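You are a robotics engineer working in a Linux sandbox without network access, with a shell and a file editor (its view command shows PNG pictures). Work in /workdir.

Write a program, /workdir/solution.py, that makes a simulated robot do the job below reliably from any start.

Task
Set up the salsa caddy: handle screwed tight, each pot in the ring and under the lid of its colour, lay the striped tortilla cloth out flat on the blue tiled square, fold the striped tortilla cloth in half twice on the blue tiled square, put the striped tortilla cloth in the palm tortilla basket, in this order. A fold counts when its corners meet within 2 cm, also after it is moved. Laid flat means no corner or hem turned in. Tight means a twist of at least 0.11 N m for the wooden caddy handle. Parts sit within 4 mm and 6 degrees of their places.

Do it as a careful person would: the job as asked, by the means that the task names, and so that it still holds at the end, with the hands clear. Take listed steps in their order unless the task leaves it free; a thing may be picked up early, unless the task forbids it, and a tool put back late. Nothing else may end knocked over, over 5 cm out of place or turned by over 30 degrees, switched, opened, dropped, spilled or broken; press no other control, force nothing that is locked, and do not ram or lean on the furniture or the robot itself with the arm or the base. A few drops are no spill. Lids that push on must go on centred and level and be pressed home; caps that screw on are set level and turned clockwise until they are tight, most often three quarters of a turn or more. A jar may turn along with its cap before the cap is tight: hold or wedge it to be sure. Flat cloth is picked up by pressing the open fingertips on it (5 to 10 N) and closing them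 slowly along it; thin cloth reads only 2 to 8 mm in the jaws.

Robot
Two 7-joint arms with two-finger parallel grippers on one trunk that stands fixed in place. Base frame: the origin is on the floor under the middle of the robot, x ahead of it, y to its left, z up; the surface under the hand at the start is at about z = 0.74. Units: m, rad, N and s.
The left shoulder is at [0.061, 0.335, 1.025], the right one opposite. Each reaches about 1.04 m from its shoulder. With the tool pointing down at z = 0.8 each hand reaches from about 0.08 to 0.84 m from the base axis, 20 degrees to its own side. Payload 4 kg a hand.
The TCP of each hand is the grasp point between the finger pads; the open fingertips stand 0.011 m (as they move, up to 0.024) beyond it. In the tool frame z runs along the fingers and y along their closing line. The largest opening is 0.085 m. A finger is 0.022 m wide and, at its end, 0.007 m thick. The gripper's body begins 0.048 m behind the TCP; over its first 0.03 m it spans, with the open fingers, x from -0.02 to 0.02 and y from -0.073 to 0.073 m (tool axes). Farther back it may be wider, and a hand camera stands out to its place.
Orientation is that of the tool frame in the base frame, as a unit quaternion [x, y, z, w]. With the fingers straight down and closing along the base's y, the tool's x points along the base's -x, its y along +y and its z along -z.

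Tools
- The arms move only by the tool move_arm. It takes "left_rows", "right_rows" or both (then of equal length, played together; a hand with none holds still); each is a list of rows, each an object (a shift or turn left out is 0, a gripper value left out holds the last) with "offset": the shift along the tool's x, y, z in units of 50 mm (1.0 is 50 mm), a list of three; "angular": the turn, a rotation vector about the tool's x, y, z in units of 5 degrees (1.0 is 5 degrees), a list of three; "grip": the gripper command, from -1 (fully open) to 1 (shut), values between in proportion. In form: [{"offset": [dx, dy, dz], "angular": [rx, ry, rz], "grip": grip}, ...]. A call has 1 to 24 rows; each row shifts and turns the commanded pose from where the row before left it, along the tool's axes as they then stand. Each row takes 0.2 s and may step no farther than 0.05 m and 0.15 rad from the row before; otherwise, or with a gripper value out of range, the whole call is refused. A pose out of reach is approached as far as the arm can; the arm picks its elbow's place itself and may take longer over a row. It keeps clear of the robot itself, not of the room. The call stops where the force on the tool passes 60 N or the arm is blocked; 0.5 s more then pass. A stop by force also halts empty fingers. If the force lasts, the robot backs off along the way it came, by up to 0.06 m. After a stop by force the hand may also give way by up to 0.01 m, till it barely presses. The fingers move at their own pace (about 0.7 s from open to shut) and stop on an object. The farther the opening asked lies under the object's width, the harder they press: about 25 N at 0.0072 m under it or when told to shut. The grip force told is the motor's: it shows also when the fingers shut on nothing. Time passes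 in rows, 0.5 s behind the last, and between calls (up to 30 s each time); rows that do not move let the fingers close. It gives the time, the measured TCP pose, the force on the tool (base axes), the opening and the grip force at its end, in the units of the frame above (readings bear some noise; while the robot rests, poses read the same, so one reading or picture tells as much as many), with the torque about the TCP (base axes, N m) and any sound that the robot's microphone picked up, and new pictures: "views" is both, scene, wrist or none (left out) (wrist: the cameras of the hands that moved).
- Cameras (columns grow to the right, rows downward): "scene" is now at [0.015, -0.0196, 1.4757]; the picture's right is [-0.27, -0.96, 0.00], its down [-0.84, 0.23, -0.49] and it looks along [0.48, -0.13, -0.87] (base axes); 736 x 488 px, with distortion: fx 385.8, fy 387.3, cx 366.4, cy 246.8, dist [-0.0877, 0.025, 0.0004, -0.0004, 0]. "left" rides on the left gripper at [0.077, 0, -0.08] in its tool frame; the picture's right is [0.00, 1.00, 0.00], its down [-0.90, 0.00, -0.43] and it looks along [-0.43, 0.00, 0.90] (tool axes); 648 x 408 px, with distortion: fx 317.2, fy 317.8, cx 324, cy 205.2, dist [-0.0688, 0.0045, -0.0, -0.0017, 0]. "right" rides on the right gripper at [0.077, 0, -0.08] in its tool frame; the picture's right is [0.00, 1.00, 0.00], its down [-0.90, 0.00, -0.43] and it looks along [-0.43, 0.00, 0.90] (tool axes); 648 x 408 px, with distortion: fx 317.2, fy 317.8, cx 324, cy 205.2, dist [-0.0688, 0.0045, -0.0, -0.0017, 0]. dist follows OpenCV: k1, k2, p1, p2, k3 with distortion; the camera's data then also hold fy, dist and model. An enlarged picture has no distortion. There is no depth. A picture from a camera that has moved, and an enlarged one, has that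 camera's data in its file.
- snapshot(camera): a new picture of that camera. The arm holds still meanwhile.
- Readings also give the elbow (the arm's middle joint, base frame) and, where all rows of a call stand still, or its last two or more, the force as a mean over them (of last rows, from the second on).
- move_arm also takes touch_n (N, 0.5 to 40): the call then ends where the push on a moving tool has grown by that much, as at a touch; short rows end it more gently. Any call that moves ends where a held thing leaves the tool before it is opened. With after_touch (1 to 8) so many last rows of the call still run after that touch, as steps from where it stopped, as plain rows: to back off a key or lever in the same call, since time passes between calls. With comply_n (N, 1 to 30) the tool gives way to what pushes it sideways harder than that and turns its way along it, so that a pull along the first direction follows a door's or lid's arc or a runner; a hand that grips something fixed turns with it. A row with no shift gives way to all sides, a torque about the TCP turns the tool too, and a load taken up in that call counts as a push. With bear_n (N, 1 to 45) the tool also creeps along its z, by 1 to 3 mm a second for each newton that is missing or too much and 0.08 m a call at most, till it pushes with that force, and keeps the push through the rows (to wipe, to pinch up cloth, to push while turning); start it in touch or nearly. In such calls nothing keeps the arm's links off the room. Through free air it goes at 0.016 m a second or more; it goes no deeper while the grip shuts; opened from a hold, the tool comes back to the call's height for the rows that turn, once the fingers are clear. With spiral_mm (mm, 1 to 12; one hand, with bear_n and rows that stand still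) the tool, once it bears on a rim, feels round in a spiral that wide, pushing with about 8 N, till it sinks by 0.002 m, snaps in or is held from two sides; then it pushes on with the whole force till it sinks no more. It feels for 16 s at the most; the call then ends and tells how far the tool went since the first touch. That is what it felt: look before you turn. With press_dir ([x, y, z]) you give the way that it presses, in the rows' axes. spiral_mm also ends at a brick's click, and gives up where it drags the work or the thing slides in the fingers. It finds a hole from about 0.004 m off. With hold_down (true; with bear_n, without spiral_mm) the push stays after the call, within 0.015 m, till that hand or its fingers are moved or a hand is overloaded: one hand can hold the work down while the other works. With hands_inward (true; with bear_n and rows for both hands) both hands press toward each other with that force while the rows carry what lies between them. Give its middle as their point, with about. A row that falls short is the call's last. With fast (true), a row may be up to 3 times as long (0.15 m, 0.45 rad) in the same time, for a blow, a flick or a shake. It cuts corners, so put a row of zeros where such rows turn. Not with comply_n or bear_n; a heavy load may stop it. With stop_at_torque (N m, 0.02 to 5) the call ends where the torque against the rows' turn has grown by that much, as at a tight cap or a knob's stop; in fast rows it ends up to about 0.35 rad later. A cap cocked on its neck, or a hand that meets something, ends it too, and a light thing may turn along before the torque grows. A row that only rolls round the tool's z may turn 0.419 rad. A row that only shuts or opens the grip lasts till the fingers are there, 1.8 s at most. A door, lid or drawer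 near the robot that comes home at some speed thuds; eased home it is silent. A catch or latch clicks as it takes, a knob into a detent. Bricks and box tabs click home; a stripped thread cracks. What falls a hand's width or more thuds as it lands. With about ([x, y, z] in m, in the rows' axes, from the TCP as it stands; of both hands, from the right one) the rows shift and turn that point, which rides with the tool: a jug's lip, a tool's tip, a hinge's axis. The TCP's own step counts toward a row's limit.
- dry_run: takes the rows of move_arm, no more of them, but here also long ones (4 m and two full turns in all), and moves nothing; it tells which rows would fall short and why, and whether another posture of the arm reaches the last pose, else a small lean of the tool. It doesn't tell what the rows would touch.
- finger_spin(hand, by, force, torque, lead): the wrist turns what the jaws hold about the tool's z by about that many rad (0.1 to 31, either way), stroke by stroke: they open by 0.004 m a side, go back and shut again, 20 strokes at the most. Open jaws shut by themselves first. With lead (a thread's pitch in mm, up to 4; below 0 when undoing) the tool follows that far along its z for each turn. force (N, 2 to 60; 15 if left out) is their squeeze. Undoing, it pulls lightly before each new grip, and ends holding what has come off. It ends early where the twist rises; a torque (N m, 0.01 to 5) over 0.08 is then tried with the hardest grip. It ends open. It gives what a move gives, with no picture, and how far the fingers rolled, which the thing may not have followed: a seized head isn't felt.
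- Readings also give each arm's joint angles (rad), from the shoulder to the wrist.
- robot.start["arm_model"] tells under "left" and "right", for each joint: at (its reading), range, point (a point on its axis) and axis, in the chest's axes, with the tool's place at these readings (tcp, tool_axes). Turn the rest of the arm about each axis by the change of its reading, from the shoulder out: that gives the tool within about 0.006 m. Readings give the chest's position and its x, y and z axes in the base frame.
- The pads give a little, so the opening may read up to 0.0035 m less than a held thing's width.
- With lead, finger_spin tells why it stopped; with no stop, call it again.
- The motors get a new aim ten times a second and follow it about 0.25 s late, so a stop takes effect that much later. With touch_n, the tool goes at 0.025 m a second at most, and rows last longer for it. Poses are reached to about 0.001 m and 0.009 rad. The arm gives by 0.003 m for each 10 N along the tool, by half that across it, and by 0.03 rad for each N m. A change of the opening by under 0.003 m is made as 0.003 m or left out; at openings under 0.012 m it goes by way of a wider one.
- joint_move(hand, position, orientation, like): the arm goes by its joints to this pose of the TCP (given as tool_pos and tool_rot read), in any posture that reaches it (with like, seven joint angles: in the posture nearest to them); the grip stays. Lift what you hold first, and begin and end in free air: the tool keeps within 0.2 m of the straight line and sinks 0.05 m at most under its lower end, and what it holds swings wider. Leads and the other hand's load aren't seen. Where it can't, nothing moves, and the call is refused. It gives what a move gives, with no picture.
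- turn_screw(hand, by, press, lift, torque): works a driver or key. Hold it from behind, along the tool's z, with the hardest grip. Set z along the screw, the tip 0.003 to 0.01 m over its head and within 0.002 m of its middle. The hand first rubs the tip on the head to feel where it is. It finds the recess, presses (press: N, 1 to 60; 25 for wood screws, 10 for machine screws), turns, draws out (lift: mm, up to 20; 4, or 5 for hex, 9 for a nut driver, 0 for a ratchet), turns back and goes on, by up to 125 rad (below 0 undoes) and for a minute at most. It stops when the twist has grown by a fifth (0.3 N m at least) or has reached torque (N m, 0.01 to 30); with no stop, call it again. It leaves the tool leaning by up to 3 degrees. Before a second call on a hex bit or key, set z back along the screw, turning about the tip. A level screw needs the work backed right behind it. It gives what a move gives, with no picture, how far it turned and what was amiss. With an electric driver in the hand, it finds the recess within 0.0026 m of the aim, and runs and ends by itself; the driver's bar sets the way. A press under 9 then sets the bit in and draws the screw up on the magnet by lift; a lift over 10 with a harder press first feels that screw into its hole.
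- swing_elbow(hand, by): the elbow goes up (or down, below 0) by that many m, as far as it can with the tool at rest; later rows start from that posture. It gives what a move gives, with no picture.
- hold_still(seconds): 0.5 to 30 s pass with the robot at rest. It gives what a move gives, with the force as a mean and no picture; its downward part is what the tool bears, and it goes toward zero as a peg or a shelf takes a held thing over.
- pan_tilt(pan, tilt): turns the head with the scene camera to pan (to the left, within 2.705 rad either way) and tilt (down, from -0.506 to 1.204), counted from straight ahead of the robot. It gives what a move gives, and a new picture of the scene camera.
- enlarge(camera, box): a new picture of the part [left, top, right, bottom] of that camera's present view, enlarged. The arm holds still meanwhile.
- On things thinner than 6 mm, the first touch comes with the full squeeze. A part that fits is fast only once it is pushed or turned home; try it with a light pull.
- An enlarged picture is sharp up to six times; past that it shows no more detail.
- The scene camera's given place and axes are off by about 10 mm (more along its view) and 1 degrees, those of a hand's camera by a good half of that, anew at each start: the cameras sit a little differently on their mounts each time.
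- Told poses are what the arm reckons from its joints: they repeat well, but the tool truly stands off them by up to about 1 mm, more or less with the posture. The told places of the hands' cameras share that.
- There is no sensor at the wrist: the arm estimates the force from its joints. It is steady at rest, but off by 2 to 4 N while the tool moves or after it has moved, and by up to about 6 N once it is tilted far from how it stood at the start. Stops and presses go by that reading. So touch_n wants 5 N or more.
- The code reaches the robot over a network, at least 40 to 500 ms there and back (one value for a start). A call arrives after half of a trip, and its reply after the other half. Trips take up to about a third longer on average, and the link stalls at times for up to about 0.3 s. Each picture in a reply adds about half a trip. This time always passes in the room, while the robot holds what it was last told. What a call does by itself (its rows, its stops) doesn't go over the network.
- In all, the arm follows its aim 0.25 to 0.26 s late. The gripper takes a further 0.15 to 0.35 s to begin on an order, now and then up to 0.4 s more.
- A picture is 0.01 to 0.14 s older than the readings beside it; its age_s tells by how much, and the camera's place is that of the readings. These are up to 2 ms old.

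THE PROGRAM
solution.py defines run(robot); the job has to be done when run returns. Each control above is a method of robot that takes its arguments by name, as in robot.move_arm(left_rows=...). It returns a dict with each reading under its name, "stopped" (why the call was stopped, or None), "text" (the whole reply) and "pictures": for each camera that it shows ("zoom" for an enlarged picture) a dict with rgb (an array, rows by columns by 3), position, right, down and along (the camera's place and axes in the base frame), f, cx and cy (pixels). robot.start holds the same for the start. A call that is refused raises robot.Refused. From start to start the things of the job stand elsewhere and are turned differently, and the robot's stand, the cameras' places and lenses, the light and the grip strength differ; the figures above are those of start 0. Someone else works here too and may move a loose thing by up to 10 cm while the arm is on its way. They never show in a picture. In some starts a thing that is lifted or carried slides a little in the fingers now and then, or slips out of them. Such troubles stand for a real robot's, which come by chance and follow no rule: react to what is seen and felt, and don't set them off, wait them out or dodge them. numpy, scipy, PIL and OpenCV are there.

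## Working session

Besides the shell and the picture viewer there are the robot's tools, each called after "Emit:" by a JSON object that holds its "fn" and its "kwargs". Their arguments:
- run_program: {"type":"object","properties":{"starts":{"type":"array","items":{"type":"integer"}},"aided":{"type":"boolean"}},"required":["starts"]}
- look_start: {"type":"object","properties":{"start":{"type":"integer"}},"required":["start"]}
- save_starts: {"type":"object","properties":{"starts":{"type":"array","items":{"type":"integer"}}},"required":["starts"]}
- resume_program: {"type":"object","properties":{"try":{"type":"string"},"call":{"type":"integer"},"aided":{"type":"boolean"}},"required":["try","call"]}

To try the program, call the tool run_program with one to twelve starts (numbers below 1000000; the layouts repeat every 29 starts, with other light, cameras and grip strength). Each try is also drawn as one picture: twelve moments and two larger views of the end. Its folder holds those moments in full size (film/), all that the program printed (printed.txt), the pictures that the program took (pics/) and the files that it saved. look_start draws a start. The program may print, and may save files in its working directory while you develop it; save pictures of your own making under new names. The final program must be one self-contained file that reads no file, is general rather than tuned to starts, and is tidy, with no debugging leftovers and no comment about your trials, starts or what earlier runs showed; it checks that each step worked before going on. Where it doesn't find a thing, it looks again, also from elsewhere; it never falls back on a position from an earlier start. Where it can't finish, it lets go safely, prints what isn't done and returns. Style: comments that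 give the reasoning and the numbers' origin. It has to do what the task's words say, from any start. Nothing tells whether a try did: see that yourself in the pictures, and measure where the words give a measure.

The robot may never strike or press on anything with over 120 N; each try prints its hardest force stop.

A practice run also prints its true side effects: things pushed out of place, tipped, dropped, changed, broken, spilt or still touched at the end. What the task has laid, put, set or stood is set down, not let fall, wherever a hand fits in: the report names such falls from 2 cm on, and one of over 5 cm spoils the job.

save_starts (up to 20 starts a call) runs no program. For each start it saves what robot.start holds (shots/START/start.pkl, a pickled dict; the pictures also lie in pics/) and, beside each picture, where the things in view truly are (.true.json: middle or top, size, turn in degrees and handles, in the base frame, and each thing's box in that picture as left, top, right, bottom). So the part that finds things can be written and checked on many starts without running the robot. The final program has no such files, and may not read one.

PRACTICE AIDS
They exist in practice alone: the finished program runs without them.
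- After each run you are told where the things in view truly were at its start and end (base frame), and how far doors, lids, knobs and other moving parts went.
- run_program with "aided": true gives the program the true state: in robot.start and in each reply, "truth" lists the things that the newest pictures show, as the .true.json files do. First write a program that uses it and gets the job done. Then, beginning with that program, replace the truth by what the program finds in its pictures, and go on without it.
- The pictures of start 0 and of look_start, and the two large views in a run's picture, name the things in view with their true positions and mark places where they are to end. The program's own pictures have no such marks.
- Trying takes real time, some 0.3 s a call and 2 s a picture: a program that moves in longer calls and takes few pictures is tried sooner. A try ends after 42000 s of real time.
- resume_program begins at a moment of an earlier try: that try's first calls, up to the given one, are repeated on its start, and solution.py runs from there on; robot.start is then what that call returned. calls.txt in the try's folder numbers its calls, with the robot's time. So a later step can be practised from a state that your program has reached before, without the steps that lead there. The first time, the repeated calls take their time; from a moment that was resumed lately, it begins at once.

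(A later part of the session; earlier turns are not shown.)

View /workdir/view/a.png

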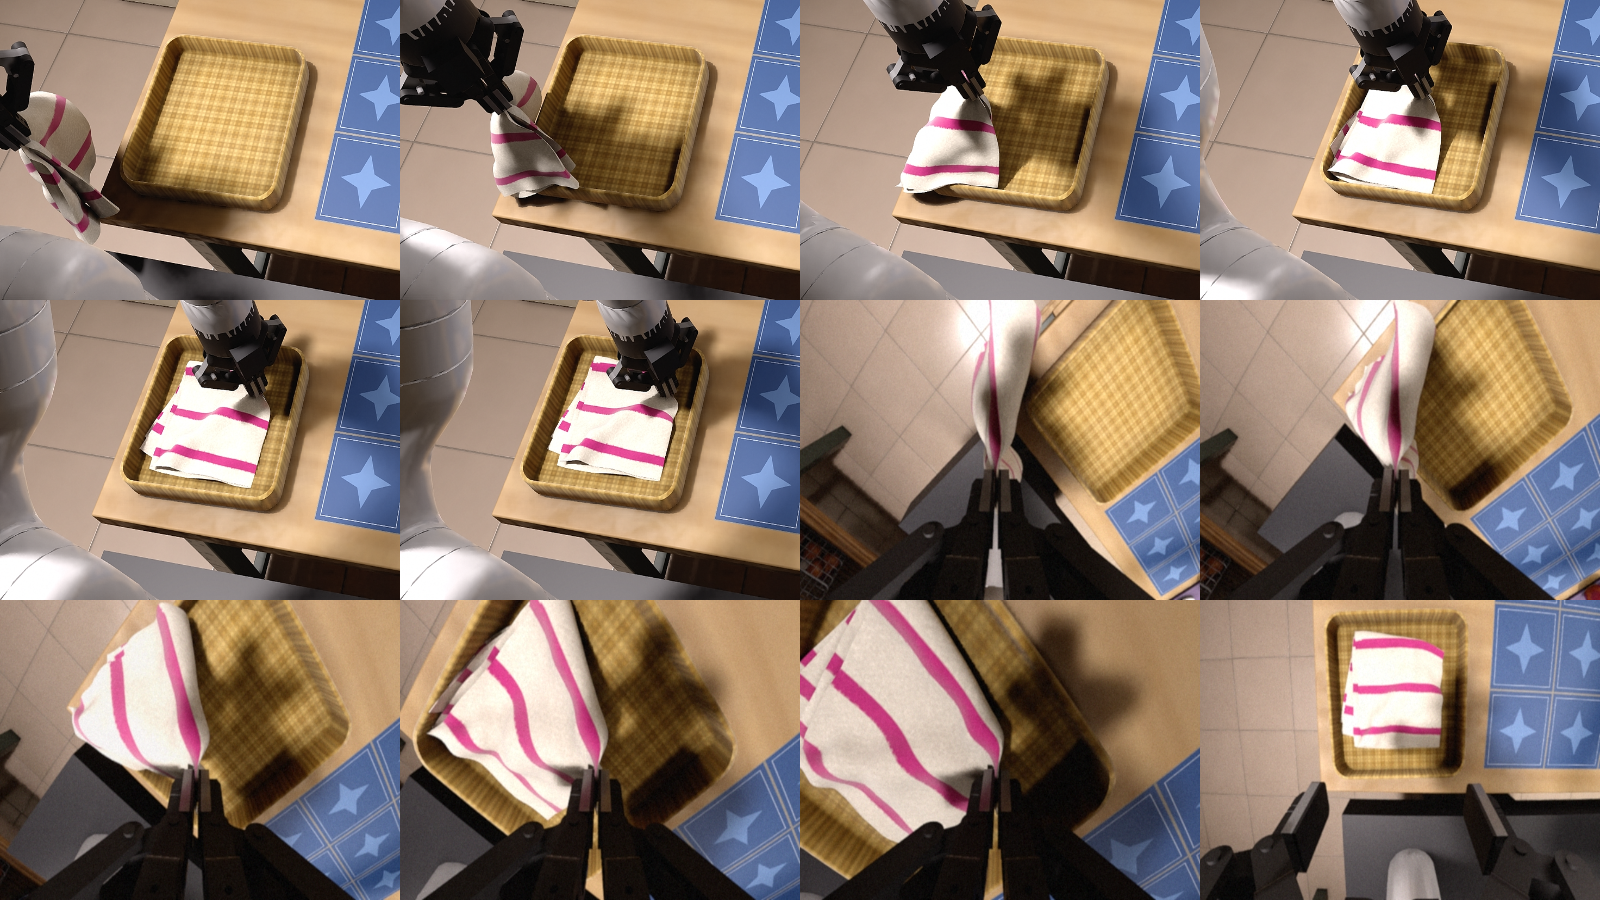

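```bash
cd /workdir/dev; wc -l src/*; cat src/60_cloth.py
```

```text
   151 src/00_head.py
   148 src/10_camera.py
   196 src/20_motion.py
   247 src/30_parts.py
   312 src/40_caddy.py
   228 src/50_sheet.py
   180 src/55_grip.py
   376 src/60_cloth.py
    54 src/90_main.py
  1892 total
# ---------------------------------------------------------------- the cloth's steps

# Ways of laying hanging cloth down, as (x from where its middle is to lie, height of the fingertips).
# They begin at a shallow slope, so that the lower hem is dragged into trailing, and go on at
# 45 degrees, at which the cloth neither slides nor piles up.
LAY_WHOLE = [(-0.18, 0.258), (-0.09, 0.218), (0.058, 0.055), (0.088, 0.025), (0.076, 0.004)]
# A loose layer or a curled corner that lands on the slippery tiles tucks under all the same. Drawn
# up over the table's front edge, 0.215 m from the square's middle, or the basket's rim, it must trail.
WHOLE_OVER_EDGE = [(-0.255, 0.29, 0.3), (-0.255, 0.19, 0.3), (-0.09, 0.13), (0.05, 0.04)] + LAY_WHOLE[-2:]
FOLD_OVER_EDGE = [(-0.245, 0.175, 0.4), (-0.245, 0.06, 0.4), (-0.19, 0.025, 0.4), (0.04, 0.012, 0.4)]
LAY_IN_BASKET = [(-0.135, 0.2), (-0.135, 0.145), (-0.025, 0.095), (0.057, 0.022), (0.066, 0.013)]
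SLACK = 0.014               # a line of the cloth that is seen so much too short has a kink; a smooth one lacks up to 0.012
PATIENCE = 3600             # s of the robot's clock, after which the cloth is given up; one go at it takes about 500


def shaped(sheet, length, width, tolerance):
    """Whether the cloth's outline has these sides, and its stripes show no pleat."""
    return np.all(np.abs(sheet.sides - [length, width] * 2) < tolerance) and sheet.straight > 0.89


def is_flat(sheet):
    """A hem that is turned in takes 0.015 m or more off the sides, and 0.05 off the share that lies open."""
    return shaped(sheet, CLOTH, CLOTH, 0.016) and sheet.blunt.max() < 0.01 and 0.96 < sheet.open < 1.02


def is_halved(sheet):
    """Layers that miss each other by the 2 cm allowed make a side 1 cm longer, or a corner blunt."""
    return shaped(sheet, CLOTH, CLOTH / 2, 0.01) and sheet.blunt.max() < 0.0115


def is_quartered(sheet):
    """The same for the packet. All four corners lie near left, and miss each other mostly along the left side."""
    return shaped(sheet, CLOTH / 2, CLOTH / 2, [0.0085, 0.011, 0.011, 0.011]) and sheet.blunt[1] < 0.0095


class ClothJob:
    """Spreads the cloth on the square, folds it twice and puts it in the basket."""

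    def __init__(self, rig, square, caddy_centre):
        self.rig, self.square = rig, square
        self.stand_back()
        self.beside = [Block(Frame(caddy_centre), 2 * radius, radius, height)       # base with pots, knobs, handle
                       for radius, height in ((BASE_RADIUS, 0.065), (0.073, 0.085), (0.015, 0.143))]
        self.beside += find_board(rig.zoom(square.world((-0.08, -0.3)), 0.22), square)
        # The cloth has 0.027 m to spare on each side of the square; use them to leave the fingers room.
        hem = square.world(np.linspace((-CLOTH / 2, -CLOTH / 2), (CLOTH / 2, -CLOTH / 2), 30))
        crowding = 0.045 - min(block.outside(hem).min() for block in self.beside)
        self.spot = Frame(square.world((0, np.clip(crowding, 0, 0.014))), square.yaw)
        note("board", [(square.local(b.frame.centre), b.straight) for b in self.beside[3:]], crowding)
        self.basket = None
        self.lead = np.zeros(2)     # the side at which the hem that was held last has come to lie

    @property
    def blocks(self):
        """What the hands must keep off: also all that stands 0.055 m or more behind the square."""
        return self.beside + [self.basket, Block(Frame(self.square.world((0.53, 0)), self.square.yaw), 0.6, 0, 0.27)]

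    # ---- looking

    def stand_back(self):
        """Take both hands out of the head's view of the square."""
        rig = self.rig
        if min(rig.pos(hand)[2] for hand in HANDS) < TABLE + 0.19:
            rig.move(Leg({hand: within_reach(hand, *rig.raised(hand, 0.2)) for hand in HANDS}))
        rig.move(Leg({hand: reaching(hand, above((0.46, 0.6 * self.square.centre[1] + 0.38 * SIDE[hand]), 0.31), np.pi)
                      for hand in HANDS}))
        for hand in HANDS:
            rig.unwind(hand)

    def views_of(self, xy):
        """Views of a place left of the square: the head's, then the left hand's from two sides."""
        yield self.rig.zoom(xy, 0.3)
        for shift in (0.0, 0.08):
            yield self.rig.look_from("left", xy + (shift, -shift), 0.45)

    def look_at_basket(self):
        near = self.square.world((-0.06, 0.32))
        for view in self.views_of(near):
            self.basket = find_basket(view, near)
            if self.basket:
                return
        raise Trouble("the basket was not seen")

    def look(self):
        """The cloth on and about the square, or None if it is not there."""
        self.stand_back()
        view = self.rig.zoom(self.square.world((0.02, 0.02)), 0.29)
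        keep_look(view)
        try:
            return Sheet(view, Chart(self.square, (-0.21, 0.25), (-0.25, 0.3), 0.0015), self.beside)
        except Trouble:
            return None

    def on_square(self, sheet):
        return sheet is not None and np.abs(self.square.local(sheet.edge)).max() < SQUARE / 2

    def check_basket(self):
        self.stand_back()
        view = self.rig.look_from("left", self.basket.frame.centre, 0.33)
        keep_look(view)
        inside = Chart(self.basket.frame, (-BASKET / 2, BASKET / 2), (-BASKET / 2, BASKET / 2), 0.001)
        sheet = Sheet(view, inside, (), 0.01, fabric_on_weave)
        note_sheet(self, sheet)
        # A top layer that has slid may stay within the outline, but its stripes then bend.
        if not is_quartered(sheet) or sheet.straight < 0.925 or self.basket.outside(sheet.edge).max() > -0.002:
            raise Trouble("the cloth is not seen folded in the basket")

    # ---- spreading

    def trail(self, xy, yaw, opening=PINCH):
        """Hang the cloth up by one place and drag it down across the square, which draws a corner out behind."""
        rig, hand = self.rig, "left"
        rig.move(Leg({hand: tips_at(hand, xy, 0.17, yaw)}, opening=opening), Leg({hand: tips_at(hand, xy, 0.014, yaw)}, 0.12))
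        if not pinch(rig, {hand: tips_at(hand, xy, 0, yaw)}):
            raise Trouble("the pinch got no cloth")
        rig.go(hand, tips_at(hand, xy + 0.1 * (self.spot.centre - xy), 0.32, yaw), 0.18)
        self.drag_down(hand)

    def drag_down(self, hand):
        start, end = self.spot.world([(-0.15, -0.07), (0.12, 0.1)])
        yaw = np.pi - 0.6 * SIDE[hand]
        self.rig.move(Leg({hand: tips_at(hand, self.spot.world((0.03, 0.08)), 0.41, yaw)}, 0.18),
                      Leg({hand: tips_at(hand, start, 0.39, yaw)}, 0.12))
        check_hold(self.rig, [hand])
        self.rig.move(*(Leg({hand: tips_at(hand, start + share * (end - start), 0.39 - 0.38 * share, yaw)}, 0.15)
                        for share in (0.25, 0.5, 0.75, 1)))
        self.rig.move(Leg({hand: None}, opening=PINCH, rows=4), Leg({hand: tips_at(hand, end, 0.2, yaw)}, 0.15))

    def trail_by_any(self, grips, opening=PINCH):
        """Trail the cloth by the first of these (place, yaw) at which the left hand has room."""
        for xy, yaw in grips:
            for turn in sorted((yaw, yaw + np.pi), key=lambda angle: abs(wrist_turn("left", xy, angle))):
                if room("left", tips_at("left", xy, 0, turn), self.blocks) > 0.012 and abs(wrist_turn("left", xy, turn)) < 2.7:
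                    return self.trail(xy, turn, opening)
        raise Trouble("there is no room for a hand at the cloth")

    def fetch(self):
        """Bring the cloth to the square from wherever it lies."""
        chart = Chart(self.square, (-0.22, 0.45), (-0.3, 0.6), 0.002)
        for view in self.views_of(self.square.world((0.12, 0.33))):
            stripes = find_stripes(view, chart, 0.03)
            if stripes is not None:
                break
        else:
            raise Trouble("the cloth was not seen")
        # Seen from straight above, the heap's unknown height no longer shifts it.
        closer = find_stripes(self.rig.look_from("left", stripes.mean(axis=0), 0.33), chart, 0.03)
        stripes = stripes if closer is None else closer
        middle = stripes.mean(axis=0) + 0.015 * unit(self.square.centre - stripes.mean(axis=0))
        self.trail_by_any(((xy, np.pi) for xy in [middle] + sorted(stripes[::10], key=lambda xy: dist(xy, middle))), 0.05)

    def plan_spread(self, places, inward):
        """The pair that takes the cloth by two places, and the direction (+1: away from the robot)
        in which it is then laid: the held hem goes first, so that its tuck opens outward."""
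        plans = []
        for left, right in (places, places[::-1]):
            start = station(left, right)
            way = -np.sign(toward(start[2]) @ inward)
            if abs(start[2]) < CROSSED:
                route = stations(self.spot, start[3], [(-0.19 * way, 0.3), (0.12 * way, 0.004)])
                plans.append((Pair(self.rig, self.blocks, [start] + route), way))
        return max(plans, key=lambda plan: plan[0].margin + 0.002 * plan[1])

    def spread(self, pair, way, over_edge):
        """Hang the cloth up by two places, draw it taut between them and lay it down on the square."""
        rig, span = self.rig, pair.place[3]
        pair.come_down()
        if not pair.pinch(pair.place):
            pair.smooth_out(pair.place)
            raise Trouble("a pinch got no cloth")
        hang = np.hypot(CLOTH, CLOTH - span)        # down to the farthest corner
        pair.lift(0.16, stations(self.spot, span, [(-0.04 * way, hang + 0.02)])[0])
        if span < CLOTH - 2 * INSET - 0.015:
            taut = pair.glide([altered(pair.place, CLOTH - 2 * INSET)], 0.015, touch_n=5)
            span = dist(*(rig.pos(hand) + fingertips(0) * rig.rot(hand)[:, 2] for hand in HANDS)) - 0.01 * taut
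            note("stretched", taut, span, [rig.opening(hand) for hand in HANDS])
            check_hold(rig, HANDS)
            pair.glide([altered(pair.place, span)])
        path = [(way * x, z) for x, z in [(-0.19, hang - 0.008)] + LAY_WHOLE]
        pair.glide(stations(self.spot, span, WHOLE_OVER_EDGE if over_edge else path))
        check_hold(rig, HANDS)
        # The last step back has brushed the hem outward; the hands go on and apart as they open.
        pair.smooth_out(stations(self.spot, span + 0.008, [(0.12 * way, 0.004)])[0])

    def pulls(self, sheet):
        """For each hem and diagonal: its number, how much it needs a pull, the places to press on,
        and where these must go to have it taut."""
        for side in range(4):
            ends = [side, (side + 1) % 4]
            first, second = sheet.corners[ends]
            hem, outward = Frame(first, heading(second - first)), toward(self.spot.yaw + (side + 1) * np.pi / 2)
            local = hem.local(sheet.edge)
            reach = local[np.abs(local[:, 1]) < 0.016, 0]
            low, high = reach.min(), reach.max()
            places = hem.world([(low - 0.003, 0.012), (high + 0.003, 0.012)])       # on its outermost 8 mm
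            shares = 0.003 + np.maximum([low, dist(first, second) - high], 0)       # the blunter end goes farther
            apart = np.clip(CLOTH + 0.006 - (high - low), 0.012, 0.045) * shares / shares.sum() * [-1, 1]
            # A hem is also drawn out toward its place, the more urgently if the opposite one lies beyond its own.
            short = CLOTH / 2 - 0.012 - (places - self.spot.centre) @ outward
            beyond = np.max((self.spot.centre - sheet.ends) @ outward) - CLOTH / 2
            yield (side, max(CLOTH - dist(*sheet.ends[ends]), beyond - 0.006), places,
                   places + np.outer(apart, hem.axes[0]) - np.outer(np.maximum(short, 0.002), hem.axes[1]))
        # Unequal diagonals make the first fold's halves miss each other lengthwise; the bend that they take
        # acts like 4 mm more on the first one. The shorter one is pulled after all hems.
        skew = dist(*sheet.corners[::2]) - dist(*sheet.corners[1::2]) + 0.004
        ends = sheet.ends[int(skew > 0)::2]
        lack, outward = np.clip(np.sqrt(2) * CLOTH - dist(*ends), 0.008, 0.024), unit(ends - ends[::-1])
        for inset in (0.005, 0.025):
            yield 4, SLACK * (abs(skew) > 0.007), ends - inset * outward, ends + (lack / 2 - inset) * outward

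    def plan_slide(self, places, goals):
        """The pair that slides from two places to their goals, and the station at which it ends."""
        routes = [[station(*places[::order]), station(*goals[::order])] for order in (1, -1)]
        return max(((Pair(self.rig, self.blocks, route), route[1]) for route in routes if abs(route[0][2]) < CROSSED),
                   key=lambda plan: plan[0].margin)

    def stretch(self, sheet, done):
        """Make the most needed pull that is not yet `done`. That takes out pleats, and the kinks that
        pinches leave near corners, which no hanging undoes. Returns whether there was one to make."""
        for line, need, places, goals in sorted(self.pulls(sheet), key=lambda pull: -pull[1]):
            if need >= SLACK and line not in done:
                pair, end = self.plan_slide(places, goals)
                note("act", "S%d:%d%s" % (line, need * 1000, "" if pair.margin > 0.002 else "x"))
                if pair.margin > 0.002:
                    done.add(line)
                    pair.come_down(0.005)
                    pair.slide(end, 9)
                    pair.leave()
                    return True
        return False

    def open_further(self, sheet, idle):
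        """Spread the cloth by its best handhold, or trail it if it has none. The hem that was held
        last may lie turned in, which can't be told by its looks; its marks are lowered. The more
        rounds have been `idle`, the more chance has a say, so that a vain choice is not made for ever."""
        luck = np.random.default_rng(len(sheet.edge))
        chance = 0.03 + idle * (0.06 if sheet.open < 0.75 else 0.03)
        nearly = sheet.open > 0.8       # then it is to go over the edge, which it can't by its near hem
        holds = [(mark + 0.2 * min(self.lead @ inward, 0) - 0.25 * nearly * max(self.spot.axes[0] @ inward, 0)
                  + chance * luck.normal(), places, inward) for mark, places, inward in sheet.handholds()]
        least, self.lead = 3 * chance * luck.random(), np.zeros(2)
        for mark, places, inward in sorted(holds, key=lambda hold: -hold[0])[:8]:
            if mark > least and dist(*places) > 0.075:
                pair, way = self.plan_spread(places, inward)
                note("hold", mark, self.square.local(places).tolist(), way, pair.margin)
                if pair.margin > 0.004:
                    self.lead = way * self.spot.axes[0]
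                    return self.spread(pair, way, nearly and way > 0)
        tips = sorted(sheet.tips, key=lambda tip: -tip.true - 4 * dist(tip.point, sheet.centre) + 2 * chance * luck.normal())
        note("trail")
        return self.trail_by_any([(tip.point + 0.055 * tip.inward, heading(tip.inward) + np.pi / 2) for tip in tips]
                                 + [(sheet.centre, np.pi)])

    def flatten(self):
        best, idle, done = 0, 0, set()
        while self.rig.state["clock"] < PATIENCE:
            sheet = self.look()
            self.look_at_basket()
            note_sheet(self, sheet)
            try:
                if sheet is None or np.abs(self.square.local(sheet.centre)).max() > SQUARE / 2:
                    self.fetch()
                elif sheet.open > 0.78 and sheet.blunt.max() < 0.025 and self.stretch(sheet, done):
                    continue
                elif self.on_square(sheet) and is_flat(sheet):
                    return sheet
                else:
                    best, idle = (sheet.open, 0) if sheet.open > best + 0.03 or idle > 4 else (best, idle + 1)
                    done.clear()
                    self.open_further(sheet, idle)
            except Trouble as trouble:
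                print(f"flatten: {trouble}")
                self.recover()
        raise Trouble("the cloth did not come to lie flat")

    def recover(self):
        """After a slip or a stop: lay down what a hand still holds, and free both hands."""
        rig = self.rig
        holding = [hand for hand in HANDS if HELD < rig.opening(hand) < 0.011 and rig.pos(hand)[2] > TABLE + 0.07][:1]
        free = [hand for hand in HANDS if hand not in holding]
        rig.move(Leg(dict.fromkeys(free), opening=PINCH, rows=4))
        with contextlib.suppress(FellShort):
            rig.move(Leg({hand: within_reach(hand, *rig.raised(hand, 0.3 if holding else 0.2)) for hand in HANDS}))
            apart = np.append(rig.pos("left")[:2] - rig.pos("right")[:2], 0)
            shift = unit(apart) * max(0.0, 0.28 - np.linalg.norm(apart)) / len(free)
            rig.move(Leg({hand: within_reach(hand, *rig.shifted(hand, SIDE[hand] * shift)) for hand in free}))
        for hand in free:
            rig.home(hand)
        for hand in holding:
            self.drag_down(hand)

    # ---- folding

    def carry_doubled(self, start, paths, opening, least=HELD, shift=(0, 0), **how):
        """Pinch the cloth at a station, let it hang from there, and lay it down along the paths,
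        each of which comes with its frame. If a pinch misses, or the left jaws read under `least`,
        the ridge is smoothed out again instead. Returns whether the cloth was carried."""
        route = [place for frame, path in paths for place in stations(frame, start[3] - 0.001, path)]
        pair = Pair(self.rig, self.blocks, [start, route[0], altered(route[-1], height=0.05)])
        pair.come_down(opening)
        if not pair.pinch(start + [*shift, 0, 0, 0, 0], **how) or self.rig.opening("left") < least:
            pair.smooth_out(start, opening + 0.01)
            return False
        peek(self.rig)
        pair.lift(route[0][4], route[0])
        peek(self.rig)
        pair.glide(route[1:], 0.1)
        check_hold(self.rig, HANDS)
        pair.let_go(0.022)
        return True

    def fold_first(self, sheet, wider, _):
        """A pinch holds the cloth doubled, so a hem that is carried over comes down turned in.
        Instead the cloth is pinched on the line of the fold: its halves then hang side by side,
        and are laid down together."""
        left, right = sheet.corners[[0, 1]].mean(axis=0), sheet.corners[[2, 3]].mean(axis=0)
        start = station(left + 0.026 * unit(right - left), right + 0.026 * unit(left - right))
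        # They take a bend to the right about their inner end, which brings the next fold across the robot.
        pivot, yaw = self.square.world((-0.125, -0.1)), self.square.yaw
        bend = [Frame(pivot + 0.14 * toward(yaw + np.pi / 2 - turn), yaw - turn) for turn in np.linspace(0, 1.2, 7)]
        paths = [(Frame(self.square.world((0, 0.04)), yaw), FOLD_OVER_EDGE[:2]),
                 *((frame, [(0, 0.04, 0.2)]) for frame in bend), (bend[-1], [(0.035, 0.012, 0.1)])]
        return self.carry_doubled(start, paths, PINCH + wider)

    def fold_second(self, sheet, wider, least):
        """The left side is the open one. The fingers hardly drag the lower layer there; it gets
        into the pinch only if that is well in from the hem, wide, and pressed hard."""
        left, right = sheet.corners[[0, 1]].mean(axis=0), sheet.corners[[2, 3]].mean(axis=0)
        start = station(left + 0.03 * unit(right - left), right + 0.016 * unit(left - right))
        return self.carry_doubled(start, [(self.spot, FOLD_OVER_EDGE)], PINCH + 0.005 + wider, least, force=16, layered=True)

    def put_away(self, sheet, wider, least):
        """Take the packet by its last fold. The inner fingers stay in place while the outer ones
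        push the fold up against them, so that the layers don't slide on each other."""
        self.look_at_basket()
        left, _, _, right = sheet.corners
        across, opening = unit(left - right), PINCH + wider
        start = station(left - 0.022 * across, right + 0.018 * across)
        start[:2] -= (opening / 2 - 0.017) * toward(start[2])
        return self.carry_doubled(start, [(self.basket.frame, LAY_IN_BASKET)], opening, least,
                                  (0.003 - opening / 2) * toward(start[2]), force=8, layered=True)

    def carry_out(self, step, sheet):
        """A missed pinch leaves the cloth as it was, and is tried again with wider jaws; in the end
        a thin one is taken too, and the next look decides."""
        for wider, least in ((0, DOUBLE), (0.005, DOUBLE), (0.01, HELD)):
            carried = step(sheet, wider, least)
            note("act", step.__name__ + ("" if carried else "x"))
            if carried:
                return
            sheet = self.look()
            note_sheet(self, sheet)
            if not self.on_square(sheet):
                break
        raise Trouble("the pinches did not get the cloth")

    def go_through(self):
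        sheet = self.flatten()
        for fold, is_done in ((self.fold_first, is_halved), (self.fold_second, is_quartered)):
            self.carry_out(fold, sheet)
            sheet = self.look()
            note_sheet(self, sheet)
            if not (self.on_square(sheet) and is_done(sheet)):
                raise Trouble("the corners do not meet after a fold")
        self.carry_out(self.put_away, sheet)
        self.check_basket()

    def do(self):
        """Layers can't be shifted one by one, so after any miss the cloth is spread out anew."""
        while self.rig.state["clock"] < PATIENCE:
            try:
                return self.go_through()
            except Trouble as trouble:
                print(f"cloth: {trouble}")
                self.recover()
        raise Trouble("the time for the cloth is up")
```

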